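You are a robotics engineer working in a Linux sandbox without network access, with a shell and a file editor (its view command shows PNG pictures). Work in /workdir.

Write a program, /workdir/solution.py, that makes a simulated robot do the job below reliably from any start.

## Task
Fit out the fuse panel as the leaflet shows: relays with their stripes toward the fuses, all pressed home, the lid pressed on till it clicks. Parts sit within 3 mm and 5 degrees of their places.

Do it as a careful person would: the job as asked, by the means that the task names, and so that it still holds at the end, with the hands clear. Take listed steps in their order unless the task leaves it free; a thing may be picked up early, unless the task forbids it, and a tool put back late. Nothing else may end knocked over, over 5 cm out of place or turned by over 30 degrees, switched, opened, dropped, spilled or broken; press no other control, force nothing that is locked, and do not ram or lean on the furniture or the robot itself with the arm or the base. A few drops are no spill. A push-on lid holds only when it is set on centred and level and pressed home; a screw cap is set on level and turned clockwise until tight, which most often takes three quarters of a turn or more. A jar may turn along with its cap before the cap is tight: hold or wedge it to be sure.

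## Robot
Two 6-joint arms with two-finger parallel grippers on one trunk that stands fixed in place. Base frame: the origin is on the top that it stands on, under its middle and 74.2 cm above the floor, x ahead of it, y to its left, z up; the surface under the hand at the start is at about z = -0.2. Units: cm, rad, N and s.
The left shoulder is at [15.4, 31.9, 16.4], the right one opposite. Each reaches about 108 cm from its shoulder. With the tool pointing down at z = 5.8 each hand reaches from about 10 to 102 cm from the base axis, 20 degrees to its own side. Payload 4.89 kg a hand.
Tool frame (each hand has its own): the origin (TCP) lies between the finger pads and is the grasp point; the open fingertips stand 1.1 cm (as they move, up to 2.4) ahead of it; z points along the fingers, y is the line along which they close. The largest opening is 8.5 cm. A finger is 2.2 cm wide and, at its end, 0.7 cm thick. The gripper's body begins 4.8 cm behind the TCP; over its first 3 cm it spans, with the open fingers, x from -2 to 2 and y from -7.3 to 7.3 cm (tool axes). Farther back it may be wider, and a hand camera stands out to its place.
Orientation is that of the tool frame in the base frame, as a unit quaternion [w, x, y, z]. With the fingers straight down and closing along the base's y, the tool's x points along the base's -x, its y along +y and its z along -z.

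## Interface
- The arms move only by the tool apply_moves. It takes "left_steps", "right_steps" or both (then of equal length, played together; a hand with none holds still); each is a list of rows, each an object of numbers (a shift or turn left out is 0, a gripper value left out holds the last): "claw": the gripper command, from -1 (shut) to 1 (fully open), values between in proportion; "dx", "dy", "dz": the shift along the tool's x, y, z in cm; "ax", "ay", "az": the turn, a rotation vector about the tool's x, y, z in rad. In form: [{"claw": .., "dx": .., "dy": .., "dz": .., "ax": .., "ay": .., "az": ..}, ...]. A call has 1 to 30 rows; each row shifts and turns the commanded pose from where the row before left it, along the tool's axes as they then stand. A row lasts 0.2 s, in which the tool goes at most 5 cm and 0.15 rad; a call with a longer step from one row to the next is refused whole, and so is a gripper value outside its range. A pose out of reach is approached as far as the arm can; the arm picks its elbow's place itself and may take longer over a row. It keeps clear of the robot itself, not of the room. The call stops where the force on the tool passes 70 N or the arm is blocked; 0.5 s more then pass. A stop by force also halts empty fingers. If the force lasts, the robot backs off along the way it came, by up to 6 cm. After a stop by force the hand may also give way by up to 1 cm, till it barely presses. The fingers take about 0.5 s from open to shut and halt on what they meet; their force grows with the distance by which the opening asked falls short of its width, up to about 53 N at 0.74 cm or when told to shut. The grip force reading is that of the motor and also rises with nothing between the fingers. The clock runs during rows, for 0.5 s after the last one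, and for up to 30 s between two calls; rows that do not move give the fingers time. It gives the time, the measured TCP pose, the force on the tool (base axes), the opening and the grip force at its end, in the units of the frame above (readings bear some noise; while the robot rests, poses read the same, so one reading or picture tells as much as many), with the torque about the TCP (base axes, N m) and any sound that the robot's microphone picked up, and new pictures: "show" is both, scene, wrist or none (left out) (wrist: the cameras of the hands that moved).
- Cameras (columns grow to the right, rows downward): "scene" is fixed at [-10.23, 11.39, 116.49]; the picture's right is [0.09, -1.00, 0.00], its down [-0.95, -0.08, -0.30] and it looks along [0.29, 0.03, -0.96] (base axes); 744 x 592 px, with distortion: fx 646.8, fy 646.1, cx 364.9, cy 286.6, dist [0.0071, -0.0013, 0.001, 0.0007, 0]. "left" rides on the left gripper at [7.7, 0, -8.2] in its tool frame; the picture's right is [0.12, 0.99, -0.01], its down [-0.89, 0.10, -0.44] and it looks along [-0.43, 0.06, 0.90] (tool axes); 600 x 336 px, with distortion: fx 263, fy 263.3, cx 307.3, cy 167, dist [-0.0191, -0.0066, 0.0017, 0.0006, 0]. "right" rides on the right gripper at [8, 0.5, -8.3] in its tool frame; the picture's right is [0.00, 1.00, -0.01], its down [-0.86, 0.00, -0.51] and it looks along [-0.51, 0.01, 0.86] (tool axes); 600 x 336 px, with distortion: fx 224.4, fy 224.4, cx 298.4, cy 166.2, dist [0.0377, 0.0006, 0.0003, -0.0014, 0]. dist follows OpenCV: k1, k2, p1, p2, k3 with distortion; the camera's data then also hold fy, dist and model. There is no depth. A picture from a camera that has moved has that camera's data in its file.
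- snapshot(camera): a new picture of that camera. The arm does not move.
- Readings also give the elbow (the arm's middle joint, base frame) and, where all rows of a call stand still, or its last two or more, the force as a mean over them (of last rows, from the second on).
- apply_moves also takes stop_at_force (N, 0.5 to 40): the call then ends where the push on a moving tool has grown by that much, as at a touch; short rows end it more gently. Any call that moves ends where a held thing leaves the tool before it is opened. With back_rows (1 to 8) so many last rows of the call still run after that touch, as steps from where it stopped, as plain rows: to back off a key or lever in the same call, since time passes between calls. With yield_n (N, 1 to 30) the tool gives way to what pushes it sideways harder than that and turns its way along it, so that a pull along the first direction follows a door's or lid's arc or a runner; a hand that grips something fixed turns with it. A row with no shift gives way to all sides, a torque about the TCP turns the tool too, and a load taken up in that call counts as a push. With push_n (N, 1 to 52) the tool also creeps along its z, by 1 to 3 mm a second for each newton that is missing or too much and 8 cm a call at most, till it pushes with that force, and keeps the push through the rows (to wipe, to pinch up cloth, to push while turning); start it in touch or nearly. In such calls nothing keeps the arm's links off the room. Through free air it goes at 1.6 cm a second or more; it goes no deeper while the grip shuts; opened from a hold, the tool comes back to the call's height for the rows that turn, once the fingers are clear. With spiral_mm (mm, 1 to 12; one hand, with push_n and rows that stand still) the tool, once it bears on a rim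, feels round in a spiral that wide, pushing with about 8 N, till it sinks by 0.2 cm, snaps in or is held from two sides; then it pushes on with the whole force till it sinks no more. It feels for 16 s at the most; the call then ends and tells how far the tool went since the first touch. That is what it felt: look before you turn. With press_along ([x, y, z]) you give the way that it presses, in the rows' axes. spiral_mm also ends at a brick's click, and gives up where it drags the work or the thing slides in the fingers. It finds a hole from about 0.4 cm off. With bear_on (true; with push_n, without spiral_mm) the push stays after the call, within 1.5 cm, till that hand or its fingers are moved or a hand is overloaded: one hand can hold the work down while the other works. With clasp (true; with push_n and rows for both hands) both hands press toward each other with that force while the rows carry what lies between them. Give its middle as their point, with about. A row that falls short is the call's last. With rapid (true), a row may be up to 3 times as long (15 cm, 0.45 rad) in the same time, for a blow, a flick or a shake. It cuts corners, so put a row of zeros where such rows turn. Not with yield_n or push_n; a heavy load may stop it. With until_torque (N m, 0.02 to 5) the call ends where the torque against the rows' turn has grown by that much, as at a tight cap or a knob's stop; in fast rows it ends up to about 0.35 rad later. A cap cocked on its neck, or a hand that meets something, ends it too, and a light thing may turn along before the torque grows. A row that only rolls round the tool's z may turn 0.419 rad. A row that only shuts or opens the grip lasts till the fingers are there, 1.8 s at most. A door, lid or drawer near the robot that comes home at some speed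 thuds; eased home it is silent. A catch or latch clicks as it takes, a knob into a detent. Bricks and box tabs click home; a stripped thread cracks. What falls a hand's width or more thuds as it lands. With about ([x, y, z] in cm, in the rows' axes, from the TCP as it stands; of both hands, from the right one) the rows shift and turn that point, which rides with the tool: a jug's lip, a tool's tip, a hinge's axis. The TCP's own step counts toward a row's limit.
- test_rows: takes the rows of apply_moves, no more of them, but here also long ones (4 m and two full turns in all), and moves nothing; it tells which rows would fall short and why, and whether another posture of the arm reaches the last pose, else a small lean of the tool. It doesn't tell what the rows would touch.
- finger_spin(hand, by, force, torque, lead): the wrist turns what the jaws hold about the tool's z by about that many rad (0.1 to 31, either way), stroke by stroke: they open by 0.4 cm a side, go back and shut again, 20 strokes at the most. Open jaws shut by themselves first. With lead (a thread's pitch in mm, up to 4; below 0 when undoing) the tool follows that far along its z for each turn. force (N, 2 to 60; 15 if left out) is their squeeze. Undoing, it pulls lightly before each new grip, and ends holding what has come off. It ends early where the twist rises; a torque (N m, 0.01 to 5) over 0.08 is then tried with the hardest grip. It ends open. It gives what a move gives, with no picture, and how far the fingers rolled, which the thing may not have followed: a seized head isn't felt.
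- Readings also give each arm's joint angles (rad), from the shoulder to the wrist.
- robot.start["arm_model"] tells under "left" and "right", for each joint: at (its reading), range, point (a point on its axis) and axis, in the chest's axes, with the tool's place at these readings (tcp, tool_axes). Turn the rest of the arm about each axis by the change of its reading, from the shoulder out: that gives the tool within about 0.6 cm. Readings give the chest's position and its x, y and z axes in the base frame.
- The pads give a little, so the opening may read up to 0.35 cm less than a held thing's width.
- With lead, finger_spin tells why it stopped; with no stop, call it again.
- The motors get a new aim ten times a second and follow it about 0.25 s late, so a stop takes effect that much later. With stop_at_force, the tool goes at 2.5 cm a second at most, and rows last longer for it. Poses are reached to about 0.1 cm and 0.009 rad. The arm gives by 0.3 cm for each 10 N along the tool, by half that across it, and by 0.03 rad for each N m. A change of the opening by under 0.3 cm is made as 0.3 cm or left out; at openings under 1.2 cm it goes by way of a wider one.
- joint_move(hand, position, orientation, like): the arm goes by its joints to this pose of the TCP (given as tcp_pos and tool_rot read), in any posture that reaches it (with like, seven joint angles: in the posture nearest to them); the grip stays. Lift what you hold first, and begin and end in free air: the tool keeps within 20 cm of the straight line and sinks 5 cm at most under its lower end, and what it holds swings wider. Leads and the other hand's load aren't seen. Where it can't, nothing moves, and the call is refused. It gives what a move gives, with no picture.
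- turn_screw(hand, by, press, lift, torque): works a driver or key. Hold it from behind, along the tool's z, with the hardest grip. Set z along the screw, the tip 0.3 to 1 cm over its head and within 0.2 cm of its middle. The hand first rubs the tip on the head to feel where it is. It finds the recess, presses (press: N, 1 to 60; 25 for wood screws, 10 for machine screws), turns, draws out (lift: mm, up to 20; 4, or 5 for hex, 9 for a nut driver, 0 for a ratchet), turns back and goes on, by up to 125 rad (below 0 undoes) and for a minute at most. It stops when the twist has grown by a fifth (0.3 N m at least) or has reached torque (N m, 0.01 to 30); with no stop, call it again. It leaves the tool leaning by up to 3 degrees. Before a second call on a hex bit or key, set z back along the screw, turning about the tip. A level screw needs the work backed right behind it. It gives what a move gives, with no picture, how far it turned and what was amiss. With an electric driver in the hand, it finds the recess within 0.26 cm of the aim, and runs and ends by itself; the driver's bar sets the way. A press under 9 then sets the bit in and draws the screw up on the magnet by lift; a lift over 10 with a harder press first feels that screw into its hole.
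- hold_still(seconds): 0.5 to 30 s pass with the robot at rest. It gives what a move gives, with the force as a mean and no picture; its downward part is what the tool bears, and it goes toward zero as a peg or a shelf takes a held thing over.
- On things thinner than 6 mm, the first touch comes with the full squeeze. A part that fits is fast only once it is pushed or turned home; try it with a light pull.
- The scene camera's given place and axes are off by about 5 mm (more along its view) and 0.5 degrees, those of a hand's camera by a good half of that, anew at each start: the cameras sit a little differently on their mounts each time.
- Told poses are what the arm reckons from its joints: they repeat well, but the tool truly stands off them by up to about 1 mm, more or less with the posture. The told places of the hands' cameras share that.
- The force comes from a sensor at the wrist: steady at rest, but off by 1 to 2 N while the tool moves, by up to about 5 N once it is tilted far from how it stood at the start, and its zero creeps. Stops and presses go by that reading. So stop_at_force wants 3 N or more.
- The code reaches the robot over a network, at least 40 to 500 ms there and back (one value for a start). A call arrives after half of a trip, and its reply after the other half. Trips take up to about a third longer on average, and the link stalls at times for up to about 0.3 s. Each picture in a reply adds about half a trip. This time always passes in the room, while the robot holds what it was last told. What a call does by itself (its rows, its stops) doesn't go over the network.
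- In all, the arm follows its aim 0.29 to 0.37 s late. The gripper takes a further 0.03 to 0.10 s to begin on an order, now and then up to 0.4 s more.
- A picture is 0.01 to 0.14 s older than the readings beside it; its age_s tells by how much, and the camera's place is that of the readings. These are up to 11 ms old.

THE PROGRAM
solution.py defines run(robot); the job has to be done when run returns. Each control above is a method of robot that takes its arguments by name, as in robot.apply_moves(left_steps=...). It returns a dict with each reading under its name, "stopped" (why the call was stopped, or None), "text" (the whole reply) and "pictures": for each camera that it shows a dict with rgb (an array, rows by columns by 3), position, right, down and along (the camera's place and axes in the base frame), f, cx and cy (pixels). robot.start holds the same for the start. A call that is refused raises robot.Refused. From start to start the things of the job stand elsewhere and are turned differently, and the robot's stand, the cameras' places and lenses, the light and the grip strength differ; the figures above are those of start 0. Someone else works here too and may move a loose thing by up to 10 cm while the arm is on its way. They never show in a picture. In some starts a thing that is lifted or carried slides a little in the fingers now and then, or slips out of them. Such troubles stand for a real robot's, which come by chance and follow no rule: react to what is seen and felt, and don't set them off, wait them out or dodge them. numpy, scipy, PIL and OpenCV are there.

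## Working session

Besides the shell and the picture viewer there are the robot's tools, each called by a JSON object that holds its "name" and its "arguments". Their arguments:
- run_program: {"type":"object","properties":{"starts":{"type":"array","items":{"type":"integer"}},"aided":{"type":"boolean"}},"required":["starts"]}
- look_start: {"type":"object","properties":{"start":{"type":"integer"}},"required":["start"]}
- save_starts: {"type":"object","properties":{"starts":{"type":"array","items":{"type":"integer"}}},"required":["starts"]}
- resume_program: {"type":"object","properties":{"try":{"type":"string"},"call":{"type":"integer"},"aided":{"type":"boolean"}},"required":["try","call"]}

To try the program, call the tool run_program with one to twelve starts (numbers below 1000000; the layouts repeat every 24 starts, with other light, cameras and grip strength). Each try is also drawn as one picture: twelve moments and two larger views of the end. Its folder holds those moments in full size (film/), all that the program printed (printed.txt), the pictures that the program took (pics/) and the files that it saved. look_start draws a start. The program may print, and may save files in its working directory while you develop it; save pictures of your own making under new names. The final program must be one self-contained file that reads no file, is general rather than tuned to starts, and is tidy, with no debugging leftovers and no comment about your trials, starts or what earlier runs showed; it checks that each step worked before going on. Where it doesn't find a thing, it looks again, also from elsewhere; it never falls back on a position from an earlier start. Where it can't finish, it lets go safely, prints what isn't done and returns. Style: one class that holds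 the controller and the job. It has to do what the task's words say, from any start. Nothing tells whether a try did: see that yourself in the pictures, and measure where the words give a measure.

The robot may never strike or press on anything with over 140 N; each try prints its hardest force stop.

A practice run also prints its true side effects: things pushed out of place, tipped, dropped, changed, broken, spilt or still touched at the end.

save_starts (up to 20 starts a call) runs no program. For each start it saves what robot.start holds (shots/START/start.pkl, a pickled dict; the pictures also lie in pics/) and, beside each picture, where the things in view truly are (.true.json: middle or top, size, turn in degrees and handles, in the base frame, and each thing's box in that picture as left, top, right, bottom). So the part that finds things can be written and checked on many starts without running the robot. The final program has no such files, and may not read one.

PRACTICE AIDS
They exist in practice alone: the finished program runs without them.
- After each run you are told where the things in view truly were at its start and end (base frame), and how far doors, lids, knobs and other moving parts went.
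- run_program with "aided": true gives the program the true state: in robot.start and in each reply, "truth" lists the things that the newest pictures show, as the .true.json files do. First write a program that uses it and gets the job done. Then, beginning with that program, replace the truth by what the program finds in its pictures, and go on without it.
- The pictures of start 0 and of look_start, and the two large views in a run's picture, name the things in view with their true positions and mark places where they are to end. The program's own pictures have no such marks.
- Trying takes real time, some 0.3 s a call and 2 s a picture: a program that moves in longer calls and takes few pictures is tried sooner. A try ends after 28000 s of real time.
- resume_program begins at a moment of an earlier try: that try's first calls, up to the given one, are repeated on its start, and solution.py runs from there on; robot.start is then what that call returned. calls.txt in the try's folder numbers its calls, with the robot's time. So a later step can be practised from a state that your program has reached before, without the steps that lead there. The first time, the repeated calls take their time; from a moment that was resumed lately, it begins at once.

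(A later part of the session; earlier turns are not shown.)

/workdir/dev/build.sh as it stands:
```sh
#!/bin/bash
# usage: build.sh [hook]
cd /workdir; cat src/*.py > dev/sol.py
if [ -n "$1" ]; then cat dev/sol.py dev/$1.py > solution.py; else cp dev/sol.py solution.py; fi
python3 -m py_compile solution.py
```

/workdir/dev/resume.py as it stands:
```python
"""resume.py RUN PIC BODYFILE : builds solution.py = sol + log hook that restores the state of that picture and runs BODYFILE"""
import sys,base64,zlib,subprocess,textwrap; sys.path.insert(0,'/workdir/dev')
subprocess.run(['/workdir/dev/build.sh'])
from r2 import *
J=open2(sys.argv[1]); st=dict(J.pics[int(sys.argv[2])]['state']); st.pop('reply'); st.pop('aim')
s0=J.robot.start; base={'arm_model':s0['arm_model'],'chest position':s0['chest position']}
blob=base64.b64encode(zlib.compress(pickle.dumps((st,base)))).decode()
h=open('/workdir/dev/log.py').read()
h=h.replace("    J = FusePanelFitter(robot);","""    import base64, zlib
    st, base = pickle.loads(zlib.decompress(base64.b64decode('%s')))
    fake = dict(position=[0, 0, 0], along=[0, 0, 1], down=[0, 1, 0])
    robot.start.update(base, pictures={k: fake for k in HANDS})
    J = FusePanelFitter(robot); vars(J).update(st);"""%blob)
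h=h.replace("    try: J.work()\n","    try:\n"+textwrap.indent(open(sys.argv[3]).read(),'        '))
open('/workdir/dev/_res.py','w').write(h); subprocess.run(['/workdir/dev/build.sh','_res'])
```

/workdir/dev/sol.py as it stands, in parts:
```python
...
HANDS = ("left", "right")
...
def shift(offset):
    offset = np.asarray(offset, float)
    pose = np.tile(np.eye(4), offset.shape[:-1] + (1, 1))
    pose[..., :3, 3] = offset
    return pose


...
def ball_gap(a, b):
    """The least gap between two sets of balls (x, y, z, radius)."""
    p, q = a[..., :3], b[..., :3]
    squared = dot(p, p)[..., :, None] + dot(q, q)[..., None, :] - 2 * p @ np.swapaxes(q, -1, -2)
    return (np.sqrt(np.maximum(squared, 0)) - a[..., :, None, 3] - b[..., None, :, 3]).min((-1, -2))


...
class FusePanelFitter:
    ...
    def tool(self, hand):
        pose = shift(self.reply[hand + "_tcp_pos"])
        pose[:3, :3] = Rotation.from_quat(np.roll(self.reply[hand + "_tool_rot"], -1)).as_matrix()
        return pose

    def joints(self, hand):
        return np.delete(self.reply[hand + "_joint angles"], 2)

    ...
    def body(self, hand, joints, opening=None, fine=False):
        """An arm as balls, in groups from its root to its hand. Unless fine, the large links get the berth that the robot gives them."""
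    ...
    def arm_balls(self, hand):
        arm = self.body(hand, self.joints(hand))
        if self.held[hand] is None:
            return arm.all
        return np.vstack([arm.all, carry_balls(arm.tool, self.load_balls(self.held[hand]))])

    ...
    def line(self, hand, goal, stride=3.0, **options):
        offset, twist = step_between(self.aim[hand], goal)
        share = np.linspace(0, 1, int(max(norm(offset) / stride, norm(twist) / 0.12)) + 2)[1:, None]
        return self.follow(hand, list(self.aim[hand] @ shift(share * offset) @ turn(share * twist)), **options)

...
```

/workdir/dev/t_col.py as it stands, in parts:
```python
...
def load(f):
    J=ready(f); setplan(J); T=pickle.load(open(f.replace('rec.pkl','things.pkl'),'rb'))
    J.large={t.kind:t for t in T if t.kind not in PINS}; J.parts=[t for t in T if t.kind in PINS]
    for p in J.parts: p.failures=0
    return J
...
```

{"name": "run_program", "arguments": {"starts": [187,190,181,182,168,170,172,174,176,178,185,191]}}

```text
start 187: the program ran to its end; ended at 1604 s after 800 calls; force stops 1, the hardest at 70 N; side effects: none; picture: runs/045_start187/film.png
truly, at the start (base frame, cm): blade fuse middle [15.0, 14.5, 0.0], turned -46.0 degrees; blade fuse middle [49.2, 11.1, 0.0], turned -104.0 degrees; blade fuse middle [5.0, 26.9, 0.0], turned 91.0 degrees; blade fuse middle [40.3, 7.8, 0.0], turned 15.0 degrees; blade fuse middle [14.8, 48.8, 0.0], turned -142.0 degrees; blade fuse middle [35.9, 20.7, 0.0], turned -130.0 degrees; blade fuse middle [9.5, 22.4, 0.0], turned 121.0 degrees; blade fuse middle [44.4, 31.4, 0.0], turned 180.0 degrees; blade fuse middle [12.4, 29.6, 0.0], turned -173.0 degrees; blade fuse middle [44.2, 16.2, 0.0], turned -56.0 degrees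; cube relay middle [17.9, -4.2, 0.8], turned -122.0 degrees; cube relay middle [48.7, 0.8, 0.8], turned 80.0 degrees; cube relay middle [15.4, -18.4, 0.8], turned 157.0 degrees; cube relay middle [31.7, -17.1, 2.3], turned -3.0 degrees; cube relay middle [21.7, -12.2, 0.8], turned -9.0 degrees; panel lid middle [47.4, -21.6, 2.7], turned -81.0 degrees
truly, at the end (base frame, cm): blade fuse middle [27.0, 2.6, 3.8], turned 100.0 degrees; blade fuse middle [22.7, 5.4, 3.7], turned -80.0 degrees; blade fuse middle [21.5, 12.4, 3.7], turned -80.0 degrees; blade fuse middle [25.8, 9.5, 3.7], turned -80.0 degrees; blade fuse middle [23.9, -1.6, 3.7], turned 100.0 degrees; blade fuse middle [27.6, -0.9, 3.7], turned 100.0 degrees; blade fuse middle [22.1, 8.9, 3.7], turned 100.0 degrees; blade fuse middle [26.4, 6.1, 3.7], turned -80.0 degrees; blade fuse middle [23.3, 2.0, 3.7], turned 100.0 degrees; blade fuse middle [25.2, 13.0, 3.7], turned 100.0 degrees; cube relay middle [29.4, 13.8, 4.0], turned -80.0 degrees; cube relay middle [31.2, 3.3, 4.0], turned -80.0 degrees; cube relay middle [30.0, 10.3, 4.0], turned -80.0 degrees; cube relay middle [31.8, -0.2, 4.0], turned -80.0 degrees; cube relay middle [30.6, 6.8, 4.0], turned -80.0 degrees; panel lid middle [26.8, 6.1, 5.2], turned -80.0 degrees
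fit_seat[(0, 2)]: the right hand did not arrive: stopped in row 6 (left hand): the force on the tool passed its limit at 70 N (the readings are from after the stop); the commanded pose is now the measured one
fit_seat[(0, 4)]: the hand was held up on the way down
The panel is fitted out and its lid is on.

start 190: the program ran to its end; ended at 1856 s after 852 calls; force stops 0; side effects: none; picture: runs/045_start190/film.png
truly, at the start (base frame, cm): blade fuse middle [39.6, 23.9, -0.4], turned -4.0 degrees; blade fuse middle [30.8, 48.3, -0.4], turned -113.0 degrees; blade fuse middle [26.5, 22.9, -0.4], turned 146.0 degrees; blade fuse middle [8.4, 3.2, -0.4], turned 41.0 degrees; blade fuse middle [33.0, 24.2, -0.4], turned -69.0 degrees; blade fuse middle [8.1, 12.6, -0.4], turned 90.0 degrees; blade fuse middle [42.3, 33.9, -0.4], turned -27.0 degrees; blade fuse middle [-0.3, 30.6, -0.4], turned 116.0 degrees; blade fuse middle [23.3, -3.8, -0.2], turned 97.0 degrees; cube relay middle [41.6, 14.7, 0.6], turned 148.0 degrees; cube relay middle [41.5, -1.2, 0.6], turned -23.0 degrees; cube relay middle [36.0, 8.4, 0.6], turned -155.0 degrees; cube relay middle [7.0, -12.9, 0.6], turned 166.0 degrees; cube relay middle [15.1, -8.7, 0.6], turned 69.0 degrees; panel lid middle [42.6, -24.2, 2.5], turned -116.0 degrees; fuse panel leaflet middle [60.3, 16.5, 11.7], turned -84.0 degrees
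truly, at the end (base frame, cm): blade fuse middle [23.9, 4.4, 3.5], turned -81.0 degrees; blade fuse middle [19.6, 7.4, 3.5], turned -81.0 degrees; blade fuse middle [18.4, 14.7, 3.6], turned 99.0 degrees; blade fuse middle [22.8, 11.6, 3.5], turned 99.0 degrees; blade fuse middle [20.6, 0.2, 3.6], turned 99.0 degrees; blade fuse middle [24.4, 0.8, 3.5], turned 99.0 degrees; blade fuse middle [19.0, 11.0, 3.6], turned 99.0 degrees; blade fuse middle [23.3, 8.0, 3.5], turned 99.0 degrees; blade fuse middle [20.1, 3.8, 3.6], turned 99.0 degrees; blade fuse middle [22.2, 15.2, 3.5], turned -81.0 degrees; cube relay middle [28.3, 5.0, 3.9], turned -81.0 degrees; cube relay middle [26.7, 15.9, 3.8], turned -81.0 degrees; cube relay middle [27.2, 12.3, 3.8], turned -82.0 degrees; cube relay middle [28.9, 1.3, 3.9], turned -81.0 degrees; cube relay middle [27.7, 8.6, 3.8], turned -81.0 degrees; panel lid middle [23.7, 8.1, 5.0], turned -81.0 degrees
fit_seat[(0, 1)]: the jaws did not close on the relay
fit_seat[(0, 4)]: the relay slipped out of the fingers
The panel is fitted out and its lid is on.

start 181: the program ran to its end; ended at 1403 s after 702 calls; force stops 0; side effects: none; picture: runs/045_start181/film.png
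truly, at the start (base frame, cm): blade fuse middle [48.7, 11.2, 0.4], turned -37.0 degrees; blade fuse middle [57.4, 32.5, 0.4], turned -51.0 degrees; blade fuse middle [51.9, 49.3, 0.4], turned -53.0 degrees; blade fuse middle [32.0, 19.3, 1.0], turned -170.0 degrees; blade fuse middle [13.7, 30.3, 0.4], turned 144.0 degrees; blade fuse middle [26.3, 28.0, 0.4], turned -33.0 degrees; blade fuse middle [38.4, 48.9, 0.4], turned -96.0 degrees; blade fuse middle [43.7, 28.1, 0.4], turned 33.0 degrees; blade fuse middle [38.7, 20.5, 0.4], turned 65.0 degrees; cube relay middle [11.0, 3.5, 1.3], turned -113.0 degrees; cube relay middle [45.2, -1.3, 1.3], turned 118.0 degrees; cube relay middle [22.6, -13.8, 1.3], turned -120.0 degrees; cube relay middle [40.4, 6.3, 1.3], turned 132.0 degrees; panel lid middle [37.3, -19.7, 3.2], turned 94.0 degrees; fuse panel leaflet middle [61.2, -12.4, 14.3], turned -101.0 degrees; fuse holder middle [36.5, 35.0, 0.9], turned -103.0 degrees
truly, at the end (base frame, cm): blade fuse middle [24.7, 8.5, 4.1], turned 77.0 degrees; blade fuse middle [27.5, 4.2, 4.2], turned 77.0 degrees; blade fuse middle [29.1, 11.2, 4.2], turned -103.0 degrees; blade fuse middle [26.3, 15.4, 4.2], turned -103.0 degrees; blade fuse middle [23.1, 1.6, 4.2], turned 77.0 degrees; blade fuse middle [25.5, 12.0, 4.2], turned -103.0 degrees; blade fuse middle [26.8, 0.7, 4.1], turned 77.0 degrees; blade fuse middle [28.3, 7.7, 4.1], turned -103.0 degrees; blade fuse middle [23.9, 5.1, 4.1], turned -103.0 degrees; blade fuse middle [29.9, 14.6, 4.1], turned 77.0 degrees; cube relay middle [31.7, 3.3, 4.5], turned -103.0 degrees; cube relay middle [34.1, 13.6, 4.4], turned -103.0 degrees; cube relay middle [33.3, 10.2, 4.5], turned -103.0 degrees; cube relay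 middle [32.5, 6.7, 4.5], turned -103.0 degrees; cube relay middle [30.9, -0.2, 4.5], turned -103.0 degrees; panel lid middle [28.7, 7.6, 5.6], turned 77.0 degrees
fit_seat[(0, 1)]: the jaws did not close on the relay
The panel is fitted out and its lid is on.

start 182: the program ran to its end; ended at 1914 s after 762 calls; force stops 0; side effects: none; picture: runs/045_start182/film.png
truly, at the start (base frame, cm): blade fuse middle [10.4, 1.1, 0.2], turned -155.0 degrees; blade fuse middle [9.3, 11.5, 0.2], turned -20.0 degrees; blade fuse middle [6.7, -6.8, 0.2], turned -153.0 degrees; blade fuse middle [12.9, -19.9, 0.2], turned 95.0 degrees; blade fuse middle [37.5, 7.5, 0.2], turned 115.0 degrees; blade fuse middle [2.4, 17.3, 0.2], turned 64.0 degrees; blade fuse middle [23.1, 2.5, 0.3], turned -109.0 degrees; blade fuse middle [39.1, -12.6, 0.2], turned -169.0 degrees; blade fuse middle [40.0, -0.5, 0.2], turned -44.0 degrees; cube relay middle [33.2, -30.9, 1.1], turned -57.0 degrees; cube relay middle [22.7, -39.2, 1.1], turned -135.0 degrees; cube relay middle [10.5, -13.1, 1.1], turned -65.0 degrees; cube relay middle [36.8, -54.1, 1.1], turned -133.0 degrees; panel lid middle [45.3, -31.1, 3.1], turned -86.0 degrees; fuse panel leaflet middle [62.4, -4.7, 13.6], turned -77.0 degrees; relay holder middle [29.2, -40.4, 0.7], turned -76.0 degrees
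truly, at the end (base frame, cm): blade fuse middle [26.7, -15.0, 4.1], turned -76.0 degrees; blade fuse middle [22.0, -12.3, 4.1], turned 104.0 degrees; blade fuse middle [20.3, -5.2, 4.2], turned 104.0 degrees; blade fuse middle [23.8, -19.5, 4.2], turned -76.0 degrees; blade fuse middle [25.0, -7.8, 4.1], turned -76.0 degrees; blade fuse middle [27.6, -18.6, 4.2], turned 104.0 degrees; blade fuse middle [21.2, -8.8, 4.2], turned -76.0 degrees; blade fuse middle [25.8, -11.4, 4.1], turned 104.0 degrees; blade fuse middle [22.9, -15.9, 4.1], turned -76.0 degrees; blade fuse middle [24.1, -4.2, 4.1], turned 104.0 degrees; cube relay middle [31.1, -14.0, 4.5], turned -76.0 degrees; cube relay middle [28.4, -3.1, 4.4], turned -76.0 degrees; cube relay middle [29.3, -6.8, 4.5], turned -76.0 degrees; cube relay middle [31.9, -17.6, 4.5], turned -76.0 degrees; cube relay middle [30.1, -10.4, 4.4], turned -77.0 degrees; panel lid middle [26.2, -11.3, 5.6], turned -77.0 degrees
fit_seat[(2, 2)]: the hands find no place to meet
The panel is fitted out and its lid is on.

start 168: the program ran to its end; ended at 1613 s after 671 calls; force stops 0; side effects: none; picture: runs/045_start168/film.png
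truly, at the start (base frame, cm): blade fuse middle [19.5, 40.2, 0.3], turned -63.0 degrees; blade fuse middle [43.0, 6.1, 0.3], turned -10.0 degrees; blade fuse middle [49.4, 29.4, 0.3], turned 141.0 degrees; blade fuse middle [10.2, 24.3, 0.3], turned 152.0 degrees; blade fuse middle [36.9, 51.4, 0.3], turned 166.0 degrees; blade fuse middle [37.3, 22.9, 0.3], turned -12.0 degrees; blade fuse middle [26.1, 20.8, 0.3], turned -10.0 degrees; blade fuse middle [43.6, 16.3, 0.3], turned 116.0 degrees; blade fuse middle [53.6, 42.6, 0.3], turned 92.0 degrees; blade fuse middle [19.5, 27.6, 0.3], turned 22.0 degrees; cube relay middle [8.8, -25.6, 1.2], turned 131.0 degrees; cube relay middle [18.2, -7.9, 1.2], turned 61.0 degrees; cube relay middle [45.4, -1.4, 1.2], turned -173.0 degrees; cube relay middle [35.5, -7.9, 1.2], turned -29.0 degrees; cube relay middle [23.6, -34.3, 1.2], turned 140.0 degrees; panel lid middle [35.5, -22.6, 3.2], turned 70.0 degrees
truly, at the end (base frame, cm): blade fuse middle [27.9, 4.1, 4.3], turned 81.0 degrees; blade fuse middle [24.5, 8.4, 4.3], turned -99.0 degrees; blade fuse middle [23.3, 1.0, 4.4], turned -99.0 degrees; blade fuse middle [29.0, 11.6, 4.3], turned 81.0 degrees; blade fuse middle [25.7, 15.9, 4.3], turned 81.0 degrees; blade fuse middle [27.3, 0.4, 4.3], turned -99.0 degrees; blade fuse middle [25.1, 12.2, 4.3], turned -99.0 degrees; blade fuse middle [28.4, 7.9, 4.3], turned 81.0 degrees; blade fuse middle [23.9, 4.7, 4.4], turned 81.0 degrees; blade fuse middle [29.6, 15.4, 4.3], turned 81.0 degrees; cube relay middle [34.1, 14.7, 4.7], turned -99.0 degrees; cube relay middle [32.4, 3.4, 4.6], turned -99.0 degrees; cube relay middle [33.5, 10.9, 4.6], turned -99.0 degrees; cube relay middle [31.8, -0.3, 4.6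], turned -99.0 degrees; cube relay middle [32.9, 7.1, 4.7], turned -99.0 degrees; panel lid middle [28.8, 7.8, 5.8], turned 81.0 degrees
The panel is fitted out and its lid is on.

start 170: the program ran to its end; ended at 1438 s after 676 calls; force stops 0; side effects: none; picture: runs/045_start170/film.png
truly, at the start (base frame, cm): blade fuse middle [39.0, 3.2, -0.4], turned -59.0 degrees; blade fuse middle [42.8, 13.8, -0.4], turned 32.0 degrees; blade fuse middle [45.7, -1.2, -0.4], turned -39.0 degrees; blade fuse middle [14.4, 12.7, -0.4], turned 59.0 degrees; blade fuse middle [46.0, 24.8, -0.4], turned 163.0 degrees; blade fuse middle [17.5, 18.9, -0.4], turned 70.0 degrees; blade fuse middle [19.4, 33.2, -0.4], turned -61.0 degrees; blade fuse middle [41.8, 31.4, -0.4], turned -74.0 degrees; blade fuse middle [41.0, 21.2, -0.4], turned 176.0 degrees; blade fuse middle [11.5, -5.7, -0.4], turned 24.0 degrees; cube relay middle [13.7, -19.1, 0.6], turned -112.0 degrees; cube relay middle [21.6, -11.6, 0.6], turned 6.0 degrees; cube relay middle [12.8, -25.9, 0.6], turned -143.0 degrees; cube relay middle [31.3, -8.7, 0.6], turned 36.0 degrees; cube relay middle [29.5, -26.7, 0.6], turned -80.0 degrees; panel lid middle [45.4, -20.9, 2.5], turned -96.0 degrees
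truly, at the end (base frame, cm): blade fuse middle [22.7, 4.9, 3.5], turned 89.0 degrees; blade fuse middle [26.5, 1.1, 3.6], turned 89.0 degrees; blade fuse middle [26.7, 8.5, 3.5], turned 89.0 degrees; blade fuse middle [22.9, 12.2, 3.6], turned 89.0 degrees; blade fuse middle [22.6, -2.5, 3.5], turned 89.0 degrees; blade fuse middle [22.8, 8.6, 3.5], turned -91.0 degrees; blade fuse middle [26.4, -2.5, 3.5], turned 89.0 degrees; blade fuse middle [26.6, 4.8, 3.5], turned 89.0 degrees; blade fuse middle [26.8, 12.2, 3.5], turned -91.0 degrees; blade fuse middle [22.6, 1.3, 3.5], turned 89.0 degrees; cube relay middle [31.2, 12.1, 3.8], turned -92.0 degrees; cube relay middle [31.0, 1.0, 3.9], turned -91.0 degrees; cube relay middle [31.1, 8.4, 3.8], turned -92.0 degrees; cube relay middle [30.9, -2.6, 3.8], turned -91.0 degrees; cube relay middle [31.0, 4.7, 3.8], turned -92.0 degrees; panel lid middle [27.0, 4.8, 5.0], turned -91.0 degrees
fit_seat[(1, 0)]: the hands find no place to meet
fit_seat[(2, 1)]: the jaws did not close on the fuse
The panel is fitted out and its lid is on.

start 172: the program ran to its end; ended at 1562 s after 804 calls; force stops 0; side effects: none; picture: runs/045_start172/film.png
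truly, at the start (base frame, cm): blade fuse middle [6.1, 16.9, -0.1], turned 159.0 degrees; blade fuse middle [15.9, 14.3, -0.1], turned 8.0 degrees; blade fuse middle [46.1, 20.1, -0.1], turned 84.0 degrees; blade fuse middle [38.3, -18.3, -0.1], turned 149.0 degrees; blade fuse middle [34.3, 38.2, -0.1], turned 108.0 degrees; blade fuse middle [41.6, 13.9, -0.1], turned 151.0 degrees; blade fuse middle [11.8, -8.7, -0.1], turned 98.0 degrees; blade fuse middle [40.9, 0.5, -0.1], turned 173.0 degrees; blade fuse middle [47.8, 0.6, -0.1], turned 10.0 degrees; blade fuse middle [12.2, 21.2, -0.1], turned 99.0 degrees; cube relay middle [18.4, -36.6, 0.8], turned -5.0 degrees; cube relay middle [36.9, -39.6, 0.8], turned -103.0 degrees; cube relay middle [25.2, -18.3, 0.8], turned -73.0 degrees; cube relay middle [49.9, -22.5, 0.8], turned 130.0 degrees; cube relay middle [42.4, -8.5, 0.8], turned -40.0 degrees; panel lid middle [52.7, -41.6, 2.7], turned 40.0 degrees
truly, at the end (base frame, cm): blade fuse middle [28.9, -8.6, 3.7], turned 99.0 degrees; blade fuse middle [24.6, -5.5, 3.7], turned -81.0 degrees; blade fuse middle [25.7, -12.7, 3.7], turned 99.0 degrees; blade fuse middle [23.5, 1.6, 3.7], turned -81.0 degrees; blade fuse middle [27.8, -1.5, 3.7], turned 99.0 degrees; blade fuse middle [29.4, -12.1, 3.7], turned 99.0 degrees; blade fuse middle [24.1, -2.0, 3.7], turned 99.0 degrees; blade fuse middle [28.3, -5.0, 3.7], turned 99.0 degrees; blade fuse middle [25.2, -9.1, 3.7], turned -81.0 degrees; blade fuse middle [27.3, 2.2, 3.8], turned 99.0 degrees; cube relay middle [33.2, -7.9, 4.0], turned -82.0 degrees; cube relay middle [31.6, 2.7, 4.0], turned -81.0 degrees; cube relay middle [32.1, -0.8, 4.0], turned -81.0 degrees; cube relay middle [33.7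, -11.5, 4.1], turned -81.0 degrees; cube relay middle [32.7, -4.4, 4.0], turned -81.0 degrees; panel lid middle [28.7, -4.9, 5.2], turned 99.0 degrees
fit_seat[(0, 1)]: the jaws did not close on the relay
The panel is fitted out and its lid is on.

start 174: the program ran to its end; ended at 1444 s after 621 calls; force stops 0; side effects: none; picture: runs/045_start174/film.png
truly, at the start (base frame, cm): blade fuse middle [45.9, 3.5, -0.4], turned 125.0 degrees; blade fuse middle [41.6, 29.2, -0.4], turned 9.0 degrees; blade fuse middle [37.2, 26.1, -0.4], turned -167.0 degrees; blade fuse middle [44.6, 11.6, -0.4], turned -176.0 degrees; blade fuse middle [34.7, 13.3, -0.4], turned 122.0 degrees; blade fuse middle [15.1, 24.7, -0.4], turned -149.0 degrees; blade fuse middle [20.3, 15.6, -0.4], turned -152.0 degrees; blade fuse middle [39.6, 18.4, -0.4], turned 38.0 degrees; cube relay middle [16.6, 1.4, 0.5], turned 172.0 degrees; cube relay middle [46.5, -9.0, 0.5], turned -34.0 degrees; cube relay middle [37.9, -11.5, 0.5], turned -36.0 degrees; cube relay middle [35.3, -18.7, 0.5], turned 110.0 degrees; panel lid middle [55.9, -26.5, 2.4], turned -157.0 degrees; fuse panel leaflet middle [60.2, 7.3, 12.2], turned -86.0 degrees; relay holder middle [29.1, -28.6, 0.1], turned -85.0 degrees; fuse holder middle [25.4, 33.5, 0.1], turned -94.0 degrees
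truly, at the end (base frame, cm): blade fuse middle [26.1, 0.2, 3.5], turned 95.0 degrees; blade fuse middle [30.3, -3.1, 3.5], turned -85.0 degrees; blade fuse middle [29.6, 4.3, 3.5], turned 95.0 degrees; blade fuse middle [25.4, 7.6, 3.5], turned 95.0 degrees; blade fuse middle [26.8, -7.1, 3.5], turned -85.0 degrees; blade fuse middle [30.7, -6.8, 3.5], turned 95.0 degrees; blade fuse middle [25.7, 3.9, 3.5], turned 95.0 degrees; blade fuse middle [29.9, 0.6, 3.5], turned 95.0 degrees; blade fuse middle [29.3, 8.0, 3.5], turned -85.0 degrees; blade fuse middle [26.4, -3.5, 3.5], turned -85.0 degrees; cube relay middle [34.8, -2.6, 3.8], turned -85.0 degrees; cube relay middle [33.7, 8.4, 3.7], turned -85.0 degrees; cube relay middle [34.1, 4.6, 3.8], turned -85.0 degrees; cube relay middle [35.1, -6.4, 3.8], turned -85.0 degrees; cube relay middle [34.5, 0.9, 3.9], turned -85.0 degrees; panel lid middle [30.3, 0.6, 5.0], turned -84.0 degrees
The panel is fitted out and its lid is on.

start 176: the program ran to its end; ended at 1441 s after 725 calls; force stops 1, the hardest at 70 N; side effects: none; picture: runs/045_start176/film.png
truly, at the start (base frame, cm): blade fuse middle [46.0, 3.1, -0.3], turned -105.0 degrees; blade fuse middle [17.6, 7.4, -0.3], turned 98.0 degrees; blade fuse middle [43.0, 14.9, -0.3], turned 23.0 degrees; blade fuse middle [19.3, -8.5, -0.3], turned -44.0 degrees; blade fuse middle [15.8, -19.4, -0.3], turned -10.0 degrees; blade fuse middle [25.7, -2.2, -0.3], turned -157.0 degrees; blade fuse middle [41.1, 21.6, -0.3], turned 71.0 degrees; blade fuse middle [39.4, 2.9, -0.3], turned 83.0 degrees; blade fuse middle [21.3, 1.0, -0.3], turned -99.0 degrees; blade fuse middle [42.0, -10.1, -0.3], turned 168.0 degrees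; cube relay middle [35.6, -30.4, 0.7], turned 30.0 degrees; cube relay middle [20.2, -59.8, 0.7], turned 163.0 degrees; cube relay middle [42.1, -22.9, 0.7], turned -49.0 degrees; cube relay middle [42.1, -30.7, 0.7], turned 7.0 degrees; cube relay middle [19.7, -49.4, 0.7], turned -125.0 degrees; panel lid middle [56.9, -47.4, 2.6], turned -37.0 degrees
truly, at the end (base frame, cm): blade fuse middle [26.5, -15.5, 3.7], turned 97.0 degrees; blade fuse middle [30.9, -18.7, 3.7], turned -83.0 degrees; blade fuse middle [25.5, -7.9, 3.7], turned 97.0 degrees; blade fuse middle [27.5, -22.9, 3.7], turned 97.0 degrees; blade fuse middle [30.0, -11.2, 3.8], turned 97.0 degrees; blade fuse middle [26.0, -11.7, 3.7], turned -83.0 degrees; blade fuse middle [31.4, -22.4, 3.7], turned 97.0 degrees; blade fuse middle [30.4, -14.9, 3.7], turned -83.0 degrees; blade fuse middle [29.5, -7.4, 3.8], turned 97.0 degrees; blade fuse middle [27.0, -19.2, 3.7], turned -83.0 degrees; cube relay middle [34.0, -6.9, 4.0], turned -82.0 degrees; cube relay middle [35.4, -18.0, 4.1], turned -83.0 degrees; cube relay middle [34.5, -10.6, 4.0], turned -82.0 degrees; cube relay middle [34.9, -14.2, 4.1], turned -83.0 degrees; cube relay middle [35.9, -21.8, 4.1], turned -83.0 degrees; panel lid middle [30.8, -14.9, 5.3], turned 97.0 degrees
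The panel is fitted out and its lid is on.

start 178: the program ran to its end; ended at 1587 s after 682 calls; force stops 0; side effects: none; picture: runs/045_start178/film.png
truly, at the start (base frame, cm): blade fuse middle [30.8, 47.6, 0.3], turned 84.0 degrees; blade fuse middle [37.9, 16.8, 0.3], turned 67.0 degrees; blade fuse middle [42.6, 51.3, 0.3], turned 115.0 degrees; blade fuse middle [44.1, 7.0, 0.3], turned 175.0 degrees; blade fuse middle [37.6, 46.3, 0.3], turned 58.0 degrees; blade fuse middle [43.8, 1.2, 0.3], turned 29.0 degrees; blade fuse middle [43.7, 16.8, 0.3], turned -82.0 degrees; blade fuse middle [19.2, 32.7, 0.3], turned -55.0 degrees; blade fuse middle [28.4, 37.4, 0.3], turned -173.0 degrees; blade fuse middle [7.4, 7.3, 0.3], turned -144.0 degrees; cube relay middle [31.4, -21.5, 1.2], turned -30.0 degrees; cube relay middle [11.3, -16.5, 1.2], turned -157.0 degrees; cube relay middle [33.3, -14.1, 1.2], turned -21.0 degrees; cube relay middle [10.1, -2.1, 1.2], turned -23.0 degrees; cube relay middle [13.4, 4.8, 1.2], turned -57.0 degrees; panel lid middle [36.9, -38.8, 3.1], turned 175.0 degrees
truly, at the end (base frame, cm): blade fuse middle [25.9, 4.7, 4.2], turned -102.0 degrees; blade fuse middle [28.9, 0.4, 4.3], turned 78.0 degrees; blade fuse middle [30.4, 7.5, 4.2], turned -102.0 degrees; blade fuse middle [24.3, -2.4, 4.1], turned 78.0 degrees; blade fuse middle [27.4, 11.9, 4.2], turned -102.0 degrees; blade fuse middle [28.1, -3.2, 4.2], turned 78.0 degrees; blade fuse middle [26.6, 8.3, 4.2], turned 78.0 degrees; blade fuse middle [29.6, 3.9, 4.1], turned 78.0 degrees; blade fuse middle [31.2, 11.1, 4.3], turned -102.0 degrees; blade fuse middle [25.1, 1.2, 4.1], turned -102.0 degrees; cube relay middle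 [33.2, -0.6, 4.5], turned -102.0 degrees; cube relay middle [35.4, 10.1, 4.5], turned -102.0 degrees; cube relay middle [34.7, 6.6, 4.5], turned -102.0 degrees; cube relay middle [32.4, -4.1, 4.5], turned -102.0 degrees; cube relay middle [33.9, 3.0, 4.5], turned -102.0 degrees; panel lid middle [30.0, 3.8, 5.7], turned -102.0 degrees
fit_seat[(0, 2)]: the jaws did not close on the relay
fit_seat[(1, 3)]: the hands find no place to meet
The panel is fitted out and its lid is on.

start 185: the program ran to its end; ended at 1357 s after 700 calls; force stops 0; side effects: none; picture: runs/045_start185/film.png
truly, at the start (base frame, cm): blade fuse middle [14.9, 17.2, 0.1], turned 137.0 degrees; blade fuse middle [42.8, 31.4, 0.1], turned -51.0 degrees; blade fuse middle [21.4, 15.7, 0.1], turned 121.0 degrees; blade fuse middle [43.3, 20.7, 0.1], turned -89.0 degrees; blade fuse middle [18.0, -0.7, 0.1], turned 114.0 degrees; blade fuse middle [34.9, 49.3, 0.1], turned -93.0 degrees; blade fuse middle [45.0, 13.0, 0.1], turned -93.0 degrees; blade fuse middle [44.1, 0.2, 0.1], turned 159.0 degrees; blade fuse middle [34.8, 16.8, 0.1], turned -8.0 degrees; cube relay middle [16.1, -9.2, 0.9], turned 169.0 degrees; cube relay middle [34.7, -17.6, 0.9], turned 163.0 degrees; cube relay middle [13.0, -15.0, 0.9], turned -55.0 degrees; cube relay middle [11.7, -30.3, 0.9], turned 116.0 degrees; cube relay middle [43.7, -7.3, 0.9], turned -30.0 degrees; panel lid middle [49.9, -28.8, 2.8], turned -129.0 degrees; fuse panel leaflet middle [59.9, 9.7, 12.3], turned -88.0 degrees
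truly, at the end (base frame, cm): blade fuse middle [30.1, -1.1, 3.8], turned 92.0 degrees; blade fuse middle [26.3, 2.4, 3.8], turned 92.0 degrees; blade fuse middle [26.5, -4.7, 3.8], turned 92.0 degrees; blade fuse middle [29.9, 6.0, 3.8], turned 92.0 degrees; blade fuse middle [26.1, 9.4, 3.8], turned -88.0 degrees; blade fuse middle [30.2, -4.6, 3.8], turned -88.0 degrees; blade fuse middle [26.2, 5.8, 3.8], turned 92.0 degrees; blade fuse middle [30.0, 2.5, 3.8], turned 92.0 degrees; blade fuse middle [26.4, -1.1, 3.9], turned -88.0 degrees; blade fuse middle [29.8, 9.5, 3.8], turned -88.0 degrees; cube relay middle [34.4, -0.9, 4.1], turned -88.0 degrees; cube relay middle [34.0, 9.7, 4.1], turned -88.0 degrees; cube relay middle [34.1, 6.1, 4.1], turned -88.0 degrees; cube relay middle [34.5, -4.4, 4.2], turned -88.0 degrees; cube relay middle [34.3, 2.6, 4.1], turned -87.0 degrees; panel lid middle [30.4, 2.5, 5.2], turned -88.0 degrees
fit_seat[(2, 3)]: the jaws did not close on the fuse
The panel is fitted out and its lid is on.

start 191: the program ran to its end; ended at 1510 s after 729 calls; force stops 0; side effects: none; picture: runs/045_start191/film.png
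truly, at the start (base frame, cm): blade fuse middle [52.9, 32.5, 0.0], turned -131.0 degrees; blade fuse middle [33.5, 47.8, 0.0], turned 1.0 degrees; blade fuse middle [45.5, 9.3, 0.0], turned -159.0 degrees; blade fuse middle [14.1, 28.3, 0.0], turned 27.0 degrees; blade fuse middle [47.1, -4.2, 0.0], turned -135.0 degrees; blade fuse middle [41.5, 15.8, 0.0], turned 138.0 degrees; blade fuse middle [38.8, 39.9, 0.0], turned 82.0 degrees; blade fuse middle [9.9, 23.2, 0.0], turned 65.0 degrees; blade fuse middle [15.5, 17.1, 0.0], turned 169.0 degrees; blade fuse middle [21.3, 20.7, 0.0], turned -104.0 degrees; cube relay middle [15.7, -38.3, 0.9], turned 24.0 degrees; cube relay middle [29.1, -42.6, 0.9], turned -143.0 degrees; cube relay middle [45.0, -11.1, 0.9], turned -41.0 degrees; cube relay middle [27.0, -19.9, 0.9], turned 42.0 degrees; cube relay middle [4.9, -12.6, 0.9], turned 109.0 degrees; panel lid middle [38.2, -24.4, 2.8], turned -89.0 degrees
truly, at the end (base frame, cm): blade fuse middle [25.3, 5.0, 3.8], turned -97.0 degrees; blade fuse middle [28.6, 1.1, 3.7], turned 83.0 degrees; blade fuse middle [26.1, 12.1, 3.8], turned 83.0 degrees; blade fuse middle [29.4, 8.1, 3.8], turned 83.0 degrees; blade fuse middle [24.4, -2.1, 3.8], turned 83.0 degrees; blade fuse middle [28.2, -2.4, 3.8], turned -97.0 degrees; blade fuse middle [25.7, 8.5, 3.8], turned 83.0 degrees; blade fuse middle [29.0, 4.6, 3.8], turned 83.0 degrees; blade fuse middle [24.9, 1.5, 3.8], turned 83.0 degrees; blade fuse middle [29.8, 11.7, 3.8], turned 83.0 degrees; cube relay middle [32.8, 0.6, 4.0], turned -97.0 degrees; cube relay middle [34.1, 11.1, 4.0], turned -96.0 degrees; cube relay middle [33.7, 7.6, 4.0], turned -97.0 degrees; cube relay middle [33.2, 4.0, 4.1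], turned -97.0 degrees; cube relay middle [32.4, -3.0, 4.1], turned -96.0 degrees; panel lid middle [29.4, 4.5, 5.2], turned -97.0 degrees
fit_seat[(0, 1)]: the hand was held up on the way down
The panel is fitted out and its lid is on.
```

```bash
cd /workdir && python3 - <<'E'
import json,glob,numpy as np
for f in sorted(glob.glob('runs/045_start187/pics/*.json')):
    n=int(f.split('/')[-1].split('_')[0])
    if 140<n<260:
        j=json.load(open(f)); print(f.split('/')[-1],np.round(j['position'],1),np.round(j['along'],2), j.get('time'))
print(j.keys())
E
sed -n 120,215p runs/045_start187/calls.txt | awk '{printf "%s:%s%s ", $1,$2,($4=="snapshot"?"S":"")}'; echo; grep -h -B3 -A6 "hold_down" runs/037_start139/log.txt | cut -c1-200
```

```text
144_left.json [ 21.2 -15.7  29.8] [ 0.07 -0.39 -0.92] None
145_right.json [ 35.8 -31.3  26.2] [-0.66  0.63 -0.41] None
151_left.json [ 18.4 -11.2  34.4] [ 0.07 -0.39 -0.92] None
152_right.json [ 31.  -28.4  20.6] [-0.66  0.63 -0.41] None
158_right.json [28.5 18.5 22.2] [ 0.01 -0.4  -0.92] None
194_right.json [ 38.6 -20.4  20.5] [-0.31  0.3  -0.9 ] None
197_right.json [ 24.4 -14.   20.4] [ 0.5  -0.11 -0.86] None
201_right.json [ 31.5 -25.4  20. ] [ 0.06  0.39 -0.92] None
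220_right.json [ 28.9 -12.   18.2] [-0.49  0.1  -0.86] None
222_right.json [ 13.3 -12.3  18.2] [ 0.54  0.01 -0.84] None
226_right.json [ 14.3 -10.8  17.5] [ 0.38 -0.13 -0.92] None
235_left.json [42.4 33.6 21.9] [ 0.05 -0.91 -0.4 ] None
236_right.json [41.  12.3 23.2] [ 0.11  0.49 -0.87] None
244_left.json [43.4 28.6 15.7] [ 0.05 -0.91 -0.41] None
245_right.json [40.1  6.8 27.4] [ 0.11  0.49 -0.87] None
249_left.json [29.8 14.9 22.3] [ 0.08 -0.46 -0.88] None
dict_keys(['position', 'right', 'down', 'along', 'f', 'cx', 'cy', 'fy', 'dist', 'model', 'age_s'])
120:238.7 121:239.8 122:240.9 123:242.8 124:243.0S 125:243.2S 126:249.0 127:255.8 128:256.7 129:257.8 130:257.9S 131:261.5 132:268.4 133:269.7 134:271.1 135:272.4 136:273.7 137:274.8 138:275.9 139:277.0 140:278.3 141:279.4 142:280.5 143:281.7 144:283.0 145:284.3 146:285.6 147:286.9 148:288.2 149:289.4 150:291.3 151:294.4 152:295.6 153:296.7 154:300.5 155:301.9 156:303.2 157:304.5 158:305.8 159:307.1 160:308.4 161:310.4 162:314.6 163:314.7S 164:318.1 165:318.2S 166:322.1 167:323.2 168:324.3 169:324.5S 170:328.3 171:329.6 172:334.5 173:335.6 174:336.8 175:340.9 176:342.8 177:344.7 178:347.1 179:349.2 180:350.3 181:351.5 182:355.3 183:356.8 184:358.7 185:362.6 186:362.7S 187:367.8 188:367.9S 189:371.3 190:372.4 191:373.5 192:373.6S 193:377.5 194:378.6 195:380.5 196:386.0 197:387.1 198:388.2 199:393.0 200:393.1S 201:393.3S 202:395.0 203:396.1 204:400.4 205:401.5 206:402.6 207:404.5 208:404.6S 209:404.9S 210:408.1 211:410.5 212:411.6 213:411.7S 214:415.3 215:421.6 
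 261  278  plan_grasp relay[ 31.6 -17.1   2.7] q0.83 L0.72 -> right c0.5 o4.4
 261  278  pick_up relay[ 31.6 -17.1   2.7] q0.83 L0.72 right c0.5 o4.4 call 132 pic 42
 278  294    *call 140 left {'stop_at_force': 6} the force on the tool changed by as much as was asked; the c None [29.76, -8.15, 3.97] F [0.0, 0.1, 2.6] w 0.0 []
 282  294   hold_down left relay holder[ 32.  -17.1   0.5] q0.78  [ 31.64 -17.08   1.01] -> None
 286  298  plug_in right (0, 2) call 142 pic 43
 293  306   measure_grip right pics[43] [-0.17  0.    0.06] [ 0.    0.02 -0.  ]
 297  316    *call 148 right {'push_n': 12, 'spiral_mm': 4} it sank and bears again, or is held from two sides; the comm None [30.45, 6.76, 7.05] F [0.7, 0.1, 1.7] w 2.59 [[-0.14, -0.14, -0.04]]
 306  319    *call 150 right {}  None [30.5, 6.74, 6.79] F [-1.4, -1.5, 16.9] w 2.59 []
 307  320    *call 151 right {}  None [30.49, 6.75, 6.75] F [-1.1, -4.1, 25.3] w 2.59 []
 308  321    *call 152 right {}  None [30.48, 6.75, 6.72] F [-2.6, -6.3, 33.1] w 2.59 []
```

```bash
cd /workdir && cat > tmp/b_187.py <<'E'
def tell():
    a = {h: J.body(h, J.joints(h), fine=True) for h in HANDS}
    gaps = sorted((round(float(ball_gap(getattr(a['left'], p), getattr(a['right'], q))), 1), p, q) for p in 'root forearm knuckle wrist hand'.split() for q in 'root forearm knuckle wrist hand'.split())
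    print([(J.reply[h + '_tcp_pos'], J.reply[h + '_force']) for h in HANDS], gaps[:2], round(float(ball_gap(J.arm_balls('left'), J.arm_balls('right'))), 1), J.reply.get('stopped'))
print(J.tool('left'), J.tool('right')); tell()
for _ in range(7):
    J.line('right', J.aim['right'] @ shift(-Z), 1.5, pressing=True); tell()
    if norm(J.reply['left_force']) > 25: break
E
python3 dev/resume.py /workdir/runs/042_start163 26 tmp/b_187.py
```

```text
(no output)
```

{"name": "resume_program", "arguments": {"try": "045_start187", "call": 175}}

```text
start 187: the program ran to its end; ended at 341 s after 0 calls; force stops 0; side effects: fp relay holder is still touched; fp relay2 is still touched; picture: runs/046_start187/film.png
truly, at the start (base frame, cm): blade fuse middle [15.0, 14.5, 0.0], turned -46.0 degrees; blade fuse middle [49.2, 11.1, 0.0], turned -104.0 degrees; blade fuse middle [5.0, 26.9, 0.0], turned 91.0 degrees; blade fuse middle [40.3, 7.8, 0.0], turned 15.0 degrees; blade fuse middle [14.8, 48.8, 0.0], turned -142.0 degrees; blade fuse middle [35.9, 20.7, 0.0], turned -130.0 degrees; blade fuse middle [9.5, 22.4, 0.0], turned 121.0 degrees; blade fuse middle [44.4, 31.4, 0.0], turned 180.0 degrees; blade fuse middle [12.4, 29.6, 0.0], turned -173.0 degrees; blade fuse middle [44.2, 16.2, 0.0], turned -56.0 degrees; cube relay middle [17.9, -4.2, 0.8], turned -122.0 degrees; cube relay middle [48.7, 0.8, 0.8], turned 80.0 degrees; cube relay middle [15.4, -18.4, 0.8], turned 157.0 degrees; cube relay middle [31.7, -17.1, 2.3], turned -3.0 degrees; cube relay middle [21.7, -12.2, 0.8], turned -9.0 degrees; panel lid middle [47.4, -21.6, 2.7], turned -81.0 degrees
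truly, at the end (base frame, cm): blade fuse middle [15.0, 14.5, 0.0], turned -46.0 degrees; blade fuse middle [49.2, 11.1, 0.0], turned -104.0 degrees; blade fuse middle [5.0, 26.9, 0.0], turned 91.0 degrees; blade fuse middle [40.3, 7.8, 0.0], turned 15.0 degrees; blade fuse middle [14.8, 48.8, 0.0], turned -142.0 degrees; blade fuse middle [35.9, 20.7, 0.0], turned -130.0 degrees; blade fuse middle [9.5, 22.4, 0.0], turned 121.0 degrees; blade fuse middle [44.4, 31.4, 0.0], turned 180.0 degrees; blade fuse middle [12.4, 29.6, 0.0], turned -173.0 degrees; blade fuse middle [44.2, 16.2, 0.0], turned -56.0 degrees; cube relay middle [29.4, 13.8, 4.0], turned -80.0 degrees; cube relay middle [48.7, 0.8, 0.8], turned 80.0 degrees; cube relay middle [30.0, 10.3, 4.0], turned -80.0 degrees; cube relay middle [31.7, -17.1, 2.3], turned -3.0 degrees; cube relay middle [21.7, -12.2, 0.8], turned -9.0 degrees; panel lid middle [47.4, -21.6, 2.7], turned -81.0 degrees
Traceback (most recent call last):
  File "solution.py", line 1816, in run
    print(J.tool('left'), J.tool('right')); tell()
    ~~~~~^^^^^^^^^^^^^^^^^^^^^^^^^^^^^^^^^
  File "solution.py", line 1781, in <lambda>
    globals()["print"] = lambda *a: say(*a) if a[0] == "nudge" else builtins.print(*a)
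                                               ^^^^^^^^^^^^^^^
ValueError: The truth value of an array with more than one element is ambiguous. Use a.any() or a.all()

sim 340 real 0 pics 0
```

```bash
cd /workdir && sed -i "s/^print(J.tool/print('tools', J.tool/" tmp/b_187.py && python3 dev/resume.py /workdir/runs/042_start163 26 tmp/b_187.py
```

```text
(no output)
```

{"name": "resume_program", "arguments": {"try": "045_start187", "call": 175}}

```text
start 187: the program ran to its end; ended at 349 s after 7 calls; force stops 0; side effects: fp relay2 is still touched; picture: runs/047_start187/film.png
truly, at the start (base frame, cm): blade fuse middle [15.0, 14.5, 0.0], turned -46.0 degrees; blade fuse middle [49.2, 11.1, 0.0], turned -104.0 degrees; blade fuse middle [5.0, 26.9, 0.0], turned 91.0 degrees; blade fuse middle [40.3, 7.8, 0.0], turned 15.0 degrees; blade fuse middle [14.8, 48.8, 0.0], turned -142.0 degrees; blade fuse middle [35.9, 20.7, 0.0], turned -130.0 degrees; blade fuse middle [9.5, 22.4, 0.0], turned 121.0 degrees; blade fuse middle [44.4, 31.4, 0.0], turned 180.0 degrees; blade fuse middle [12.4, 29.6, 0.0], turned -173.0 degrees; blade fuse middle [44.2, 16.2, 0.0], turned -56.0 degrees; cube relay middle [17.9, -4.2, 0.8], turned -122.0 degrees; cube relay middle [48.7, 0.8, 0.8], turned 80.0 degrees; cube relay middle [15.4, -18.4, 0.8], turned 157.0 degrees; cube relay middle [31.7, -17.1, 2.3], turned -3.0 degrees; cube relay middle [21.7, -12.2, 0.8], turned -9.0 degrees; panel lid middle [47.4, -21.6, 2.7], turned -81.0 degrees
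truly, at the end (base frame, cm): blade fuse middle [15.0, 14.5, 0.0], turned -46.0 degrees; blade fuse middle [5.0, 26.9, 0.0], turned 91.0 degrees; blade fuse middle [40.3, 7.8, 0.0], turned 15.0 degrees; blade fuse middle [14.8, 48.8, 0.0], turned -142.0 degrees; blade fuse middle [9.5, 22.4, 0.0], turned 121.0 degrees; blade fuse middle [12.4, 29.6, 0.0], turned -173.0 degrees; blade fuse middle [44.2, 16.2, 0.0], turned -56.0 degrees; cube relay middle [29.4, 13.8, 4.0], turned -80.0 degrees; cube relay middle [48.7, 0.8, 0.8], turned 80.0 degrees; cube relay middle [30.0, 10.3, 4.0], turned -80.0 degrees; cube relay middle [31.8, -17.2, 9.2], turned -3.0 degrees; cube relay middle [21.7, -12.2, 0.8], turned -9.0 degrees; panel lid middle [47.4, -21.6, 2.7], turned -81.0 degrees; relay holder middle [32.2, -18.2, 0.5], turned -79.0 degrees; fuse panel leaflet middle [64.3, 10.2, 12.1], turned -79.0 degrees; fuse holder middle [28.9, 34.0, 0.5], turned 107.0 degrees
tools [[  0.58   0.71  -0.4   31.36]
 [  0.58  -0.71  -0.4  -10.34]
 [ -0.57  -0.    -0.82   3.98]
 [  0.     0.     0.     1.  ]] [[ -0.05  -1.    -0.02  31.69]
 [ -1.     0.05   0.01 -17.18]
 [ -0.01   0.02  -1.     4.83]
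 [  0.     0.     0.     1.  ]]
[([31.36, -10.34, 3.98], [-1.1, -0.9, 1.8]), ([31.69, -17.18, 4.83], [-0.4, 0.5, 0.4])] [(3.0, 'hand', 'hand'), (5.4, 'hand', 'wrist')] 2.1 stopped in row 18 (left hand): the force on the tool changed by as much as was asked; the commanded pose now lies on the row's line, as far along as the tool got
[([31.44, -10.3, 4.3], [-1.9, 1.0, 8.8]), ([31.68, -17.16, 5.59], [-0.2, 2.6, -9.6])] [(3.0, 'hand', 'hand'), (5.7, 'hand', 'wrist')] 2.2 None
[([31.48, -10.3, 4.57], [-3.2, 1.5, 15.7]), ([31.74, -17.14, 6.43], [1.4, 5.0, -13.7])] [(3.1, 'hand', 'hand'), (5.8, 'wrist', 'hand')] 2.4 None
[([31.42, -10.3, 4.77], [-5.9, 4.0, 21.5]), ([31.74, -17.1, 7.33], [2.4, 5.9, -17.2])] [(3.1, 'hand', 'hand'), (5.8, 'wrist', 'hand')] 2.6 None
[([31.36, -10.29, 3.95], [-0.6, -0.4, 0.6]), ([31.8, -17.2, 8.86], [-0.6, 0.6, -0.4])] [(3.7, 'hand', 'hand'), (6.1, 'wrist', 'hand')] 3.5 None
[([31.37, -10.31, 3.97], [-0.5, -0.1, 0.6]), ([31.76, -17.19, 9.83], [-0.5, 0.4, -0.7])] [(3.8, 'hand', 'hand'), (6.3, 'wrist', 'hand')] 3.7 None
[([31.37, -10.31, 3.97], [-0.7, -0.3, 0.6]), ([31.77, -17.2, 10.86], [-0.9, 0.8, -0.2])] [(4.0, 'hand', 'hand'), (6.6, 'wrist', 'hand')] 3.9 None
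[([31.37, -10.31, 3.97], [-0.6, -0.2, 0.6]), ([31.85, -17.23, 11.79], [-0.6, 0.8, -0.3])] [(4.2, 'hand', 'hand'), (6.9, 'wrist', 'hand')] 4.2 None
sim 348 real 7 pics 0
```

```bash
cd /workdir && cat > tmp/b_187.py <<'E'
print('slow', J.line('right', J.aim['right'] @ shift(-7 * Z), 0.3, pressing=True), J.reply['left_force'], J.reply['right_force'], J.reply.get('heard'))
E
python3 dev/resume.py /workdir/runs/042_start163 26 tmp/b_187.py
```

```text
(no output)
```

{"name": "resume_program", "arguments": {"try": "045_start187", "call": 175}}

```text
start 187: the program ran to its end; ended at 347 s after 1 calls; force stops 0; side effects: fp relay2 is still touched; picture: runs/048_start187/film.png
truly, at the start (base frame, cm): blade fuse middle [15.0, 14.5, 0.0], turned -46.0 degrees; blade fuse middle [49.2, 11.1, 0.0], turned -104.0 degrees; blade fuse middle [5.0, 26.9, 0.0], turned 91.0 degrees; blade fuse middle [40.3, 7.8, 0.0], turned 15.0 degrees; blade fuse middle [14.8, 48.8, 0.0], turned -142.0 degrees; blade fuse middle [35.9, 20.7, 0.0], turned -130.0 degrees; blade fuse middle [9.5, 22.4, 0.0], turned 121.0 degrees; blade fuse middle [44.4, 31.4, 0.0], turned 180.0 degrees; blade fuse middle [12.4, 29.6, 0.0], turned -173.0 degrees; blade fuse middle [44.2, 16.2, 0.0], turned -56.0 degrees; cube relay middle [17.9, -4.2, 0.8], turned -122.0 degrees; cube relay middle [48.7, 0.8, 0.8], turned 80.0 degrees; cube relay middle [15.4, -18.4, 0.8], turned 157.0 degrees; cube relay middle [31.7, -17.1, 2.3], turned -3.0 degrees; cube relay middle [21.7, -12.2, 0.8], turned -9.0 degrees; panel lid middle [47.4, -21.6, 2.7], turned -81.0 degrees
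truly, at the end (base frame, cm): blade fuse middle [15.0, 14.5, 0.0], turned -46.0 degrees; blade fuse middle [5.0, 26.9, 0.0], turned 91.0 degrees; blade fuse middle [40.3, 7.8, 0.0], turned 15.0 degrees; blade fuse middle [14.8, 48.8, 0.0], turned -142.0 degrees; blade fuse middle [9.5, 22.4, 0.0], turned 121.0 degrees; blade fuse middle [12.4, 29.6, 0.0], turned -173.0 degrees; blade fuse middle [44.2, 16.2, 0.0], turned -56.0 degrees; cube relay middle [29.4, 13.8, 4.0], turned -80.0 degrees; cube relay middle [48.7, 0.8, 0.8], turned 80.0 degrees; cube relay middle [30.0, 10.3, 4.0], turned -80.0 degrees; cube relay middle [31.8, -17.1, 9.2], turned -3.0 degrees; cube relay middle [21.7, -12.2, 0.8], turned -9.0 degrees; panel lid middle [47.4, -21.6, 2.7], turned -81.0 degrees; relay holder middle [32.3, -18.8, 0.5], turned -79.0 degrees; fuse panel leaflet middle [64.3, 10.2, 12.1], turned -79.0 degrees; fuse holder middle [28.9, 34.0, 0.5], turned 107.0 degrees
slow None [-0.2, 0.1, 0.3] [-0.6, 0.7, -0.3] None
sim 346 real 5 pics 0
```

```bash
cd /workdir && sed -i "s/'slow'/'quick'/; s/Z), 0.3,/Z), 1.5,/" tmp/b_187.py && python3 dev/resume.py /workdir/runs/042_start163 26 tmp/b_187.py
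```

```text
(no output)
```

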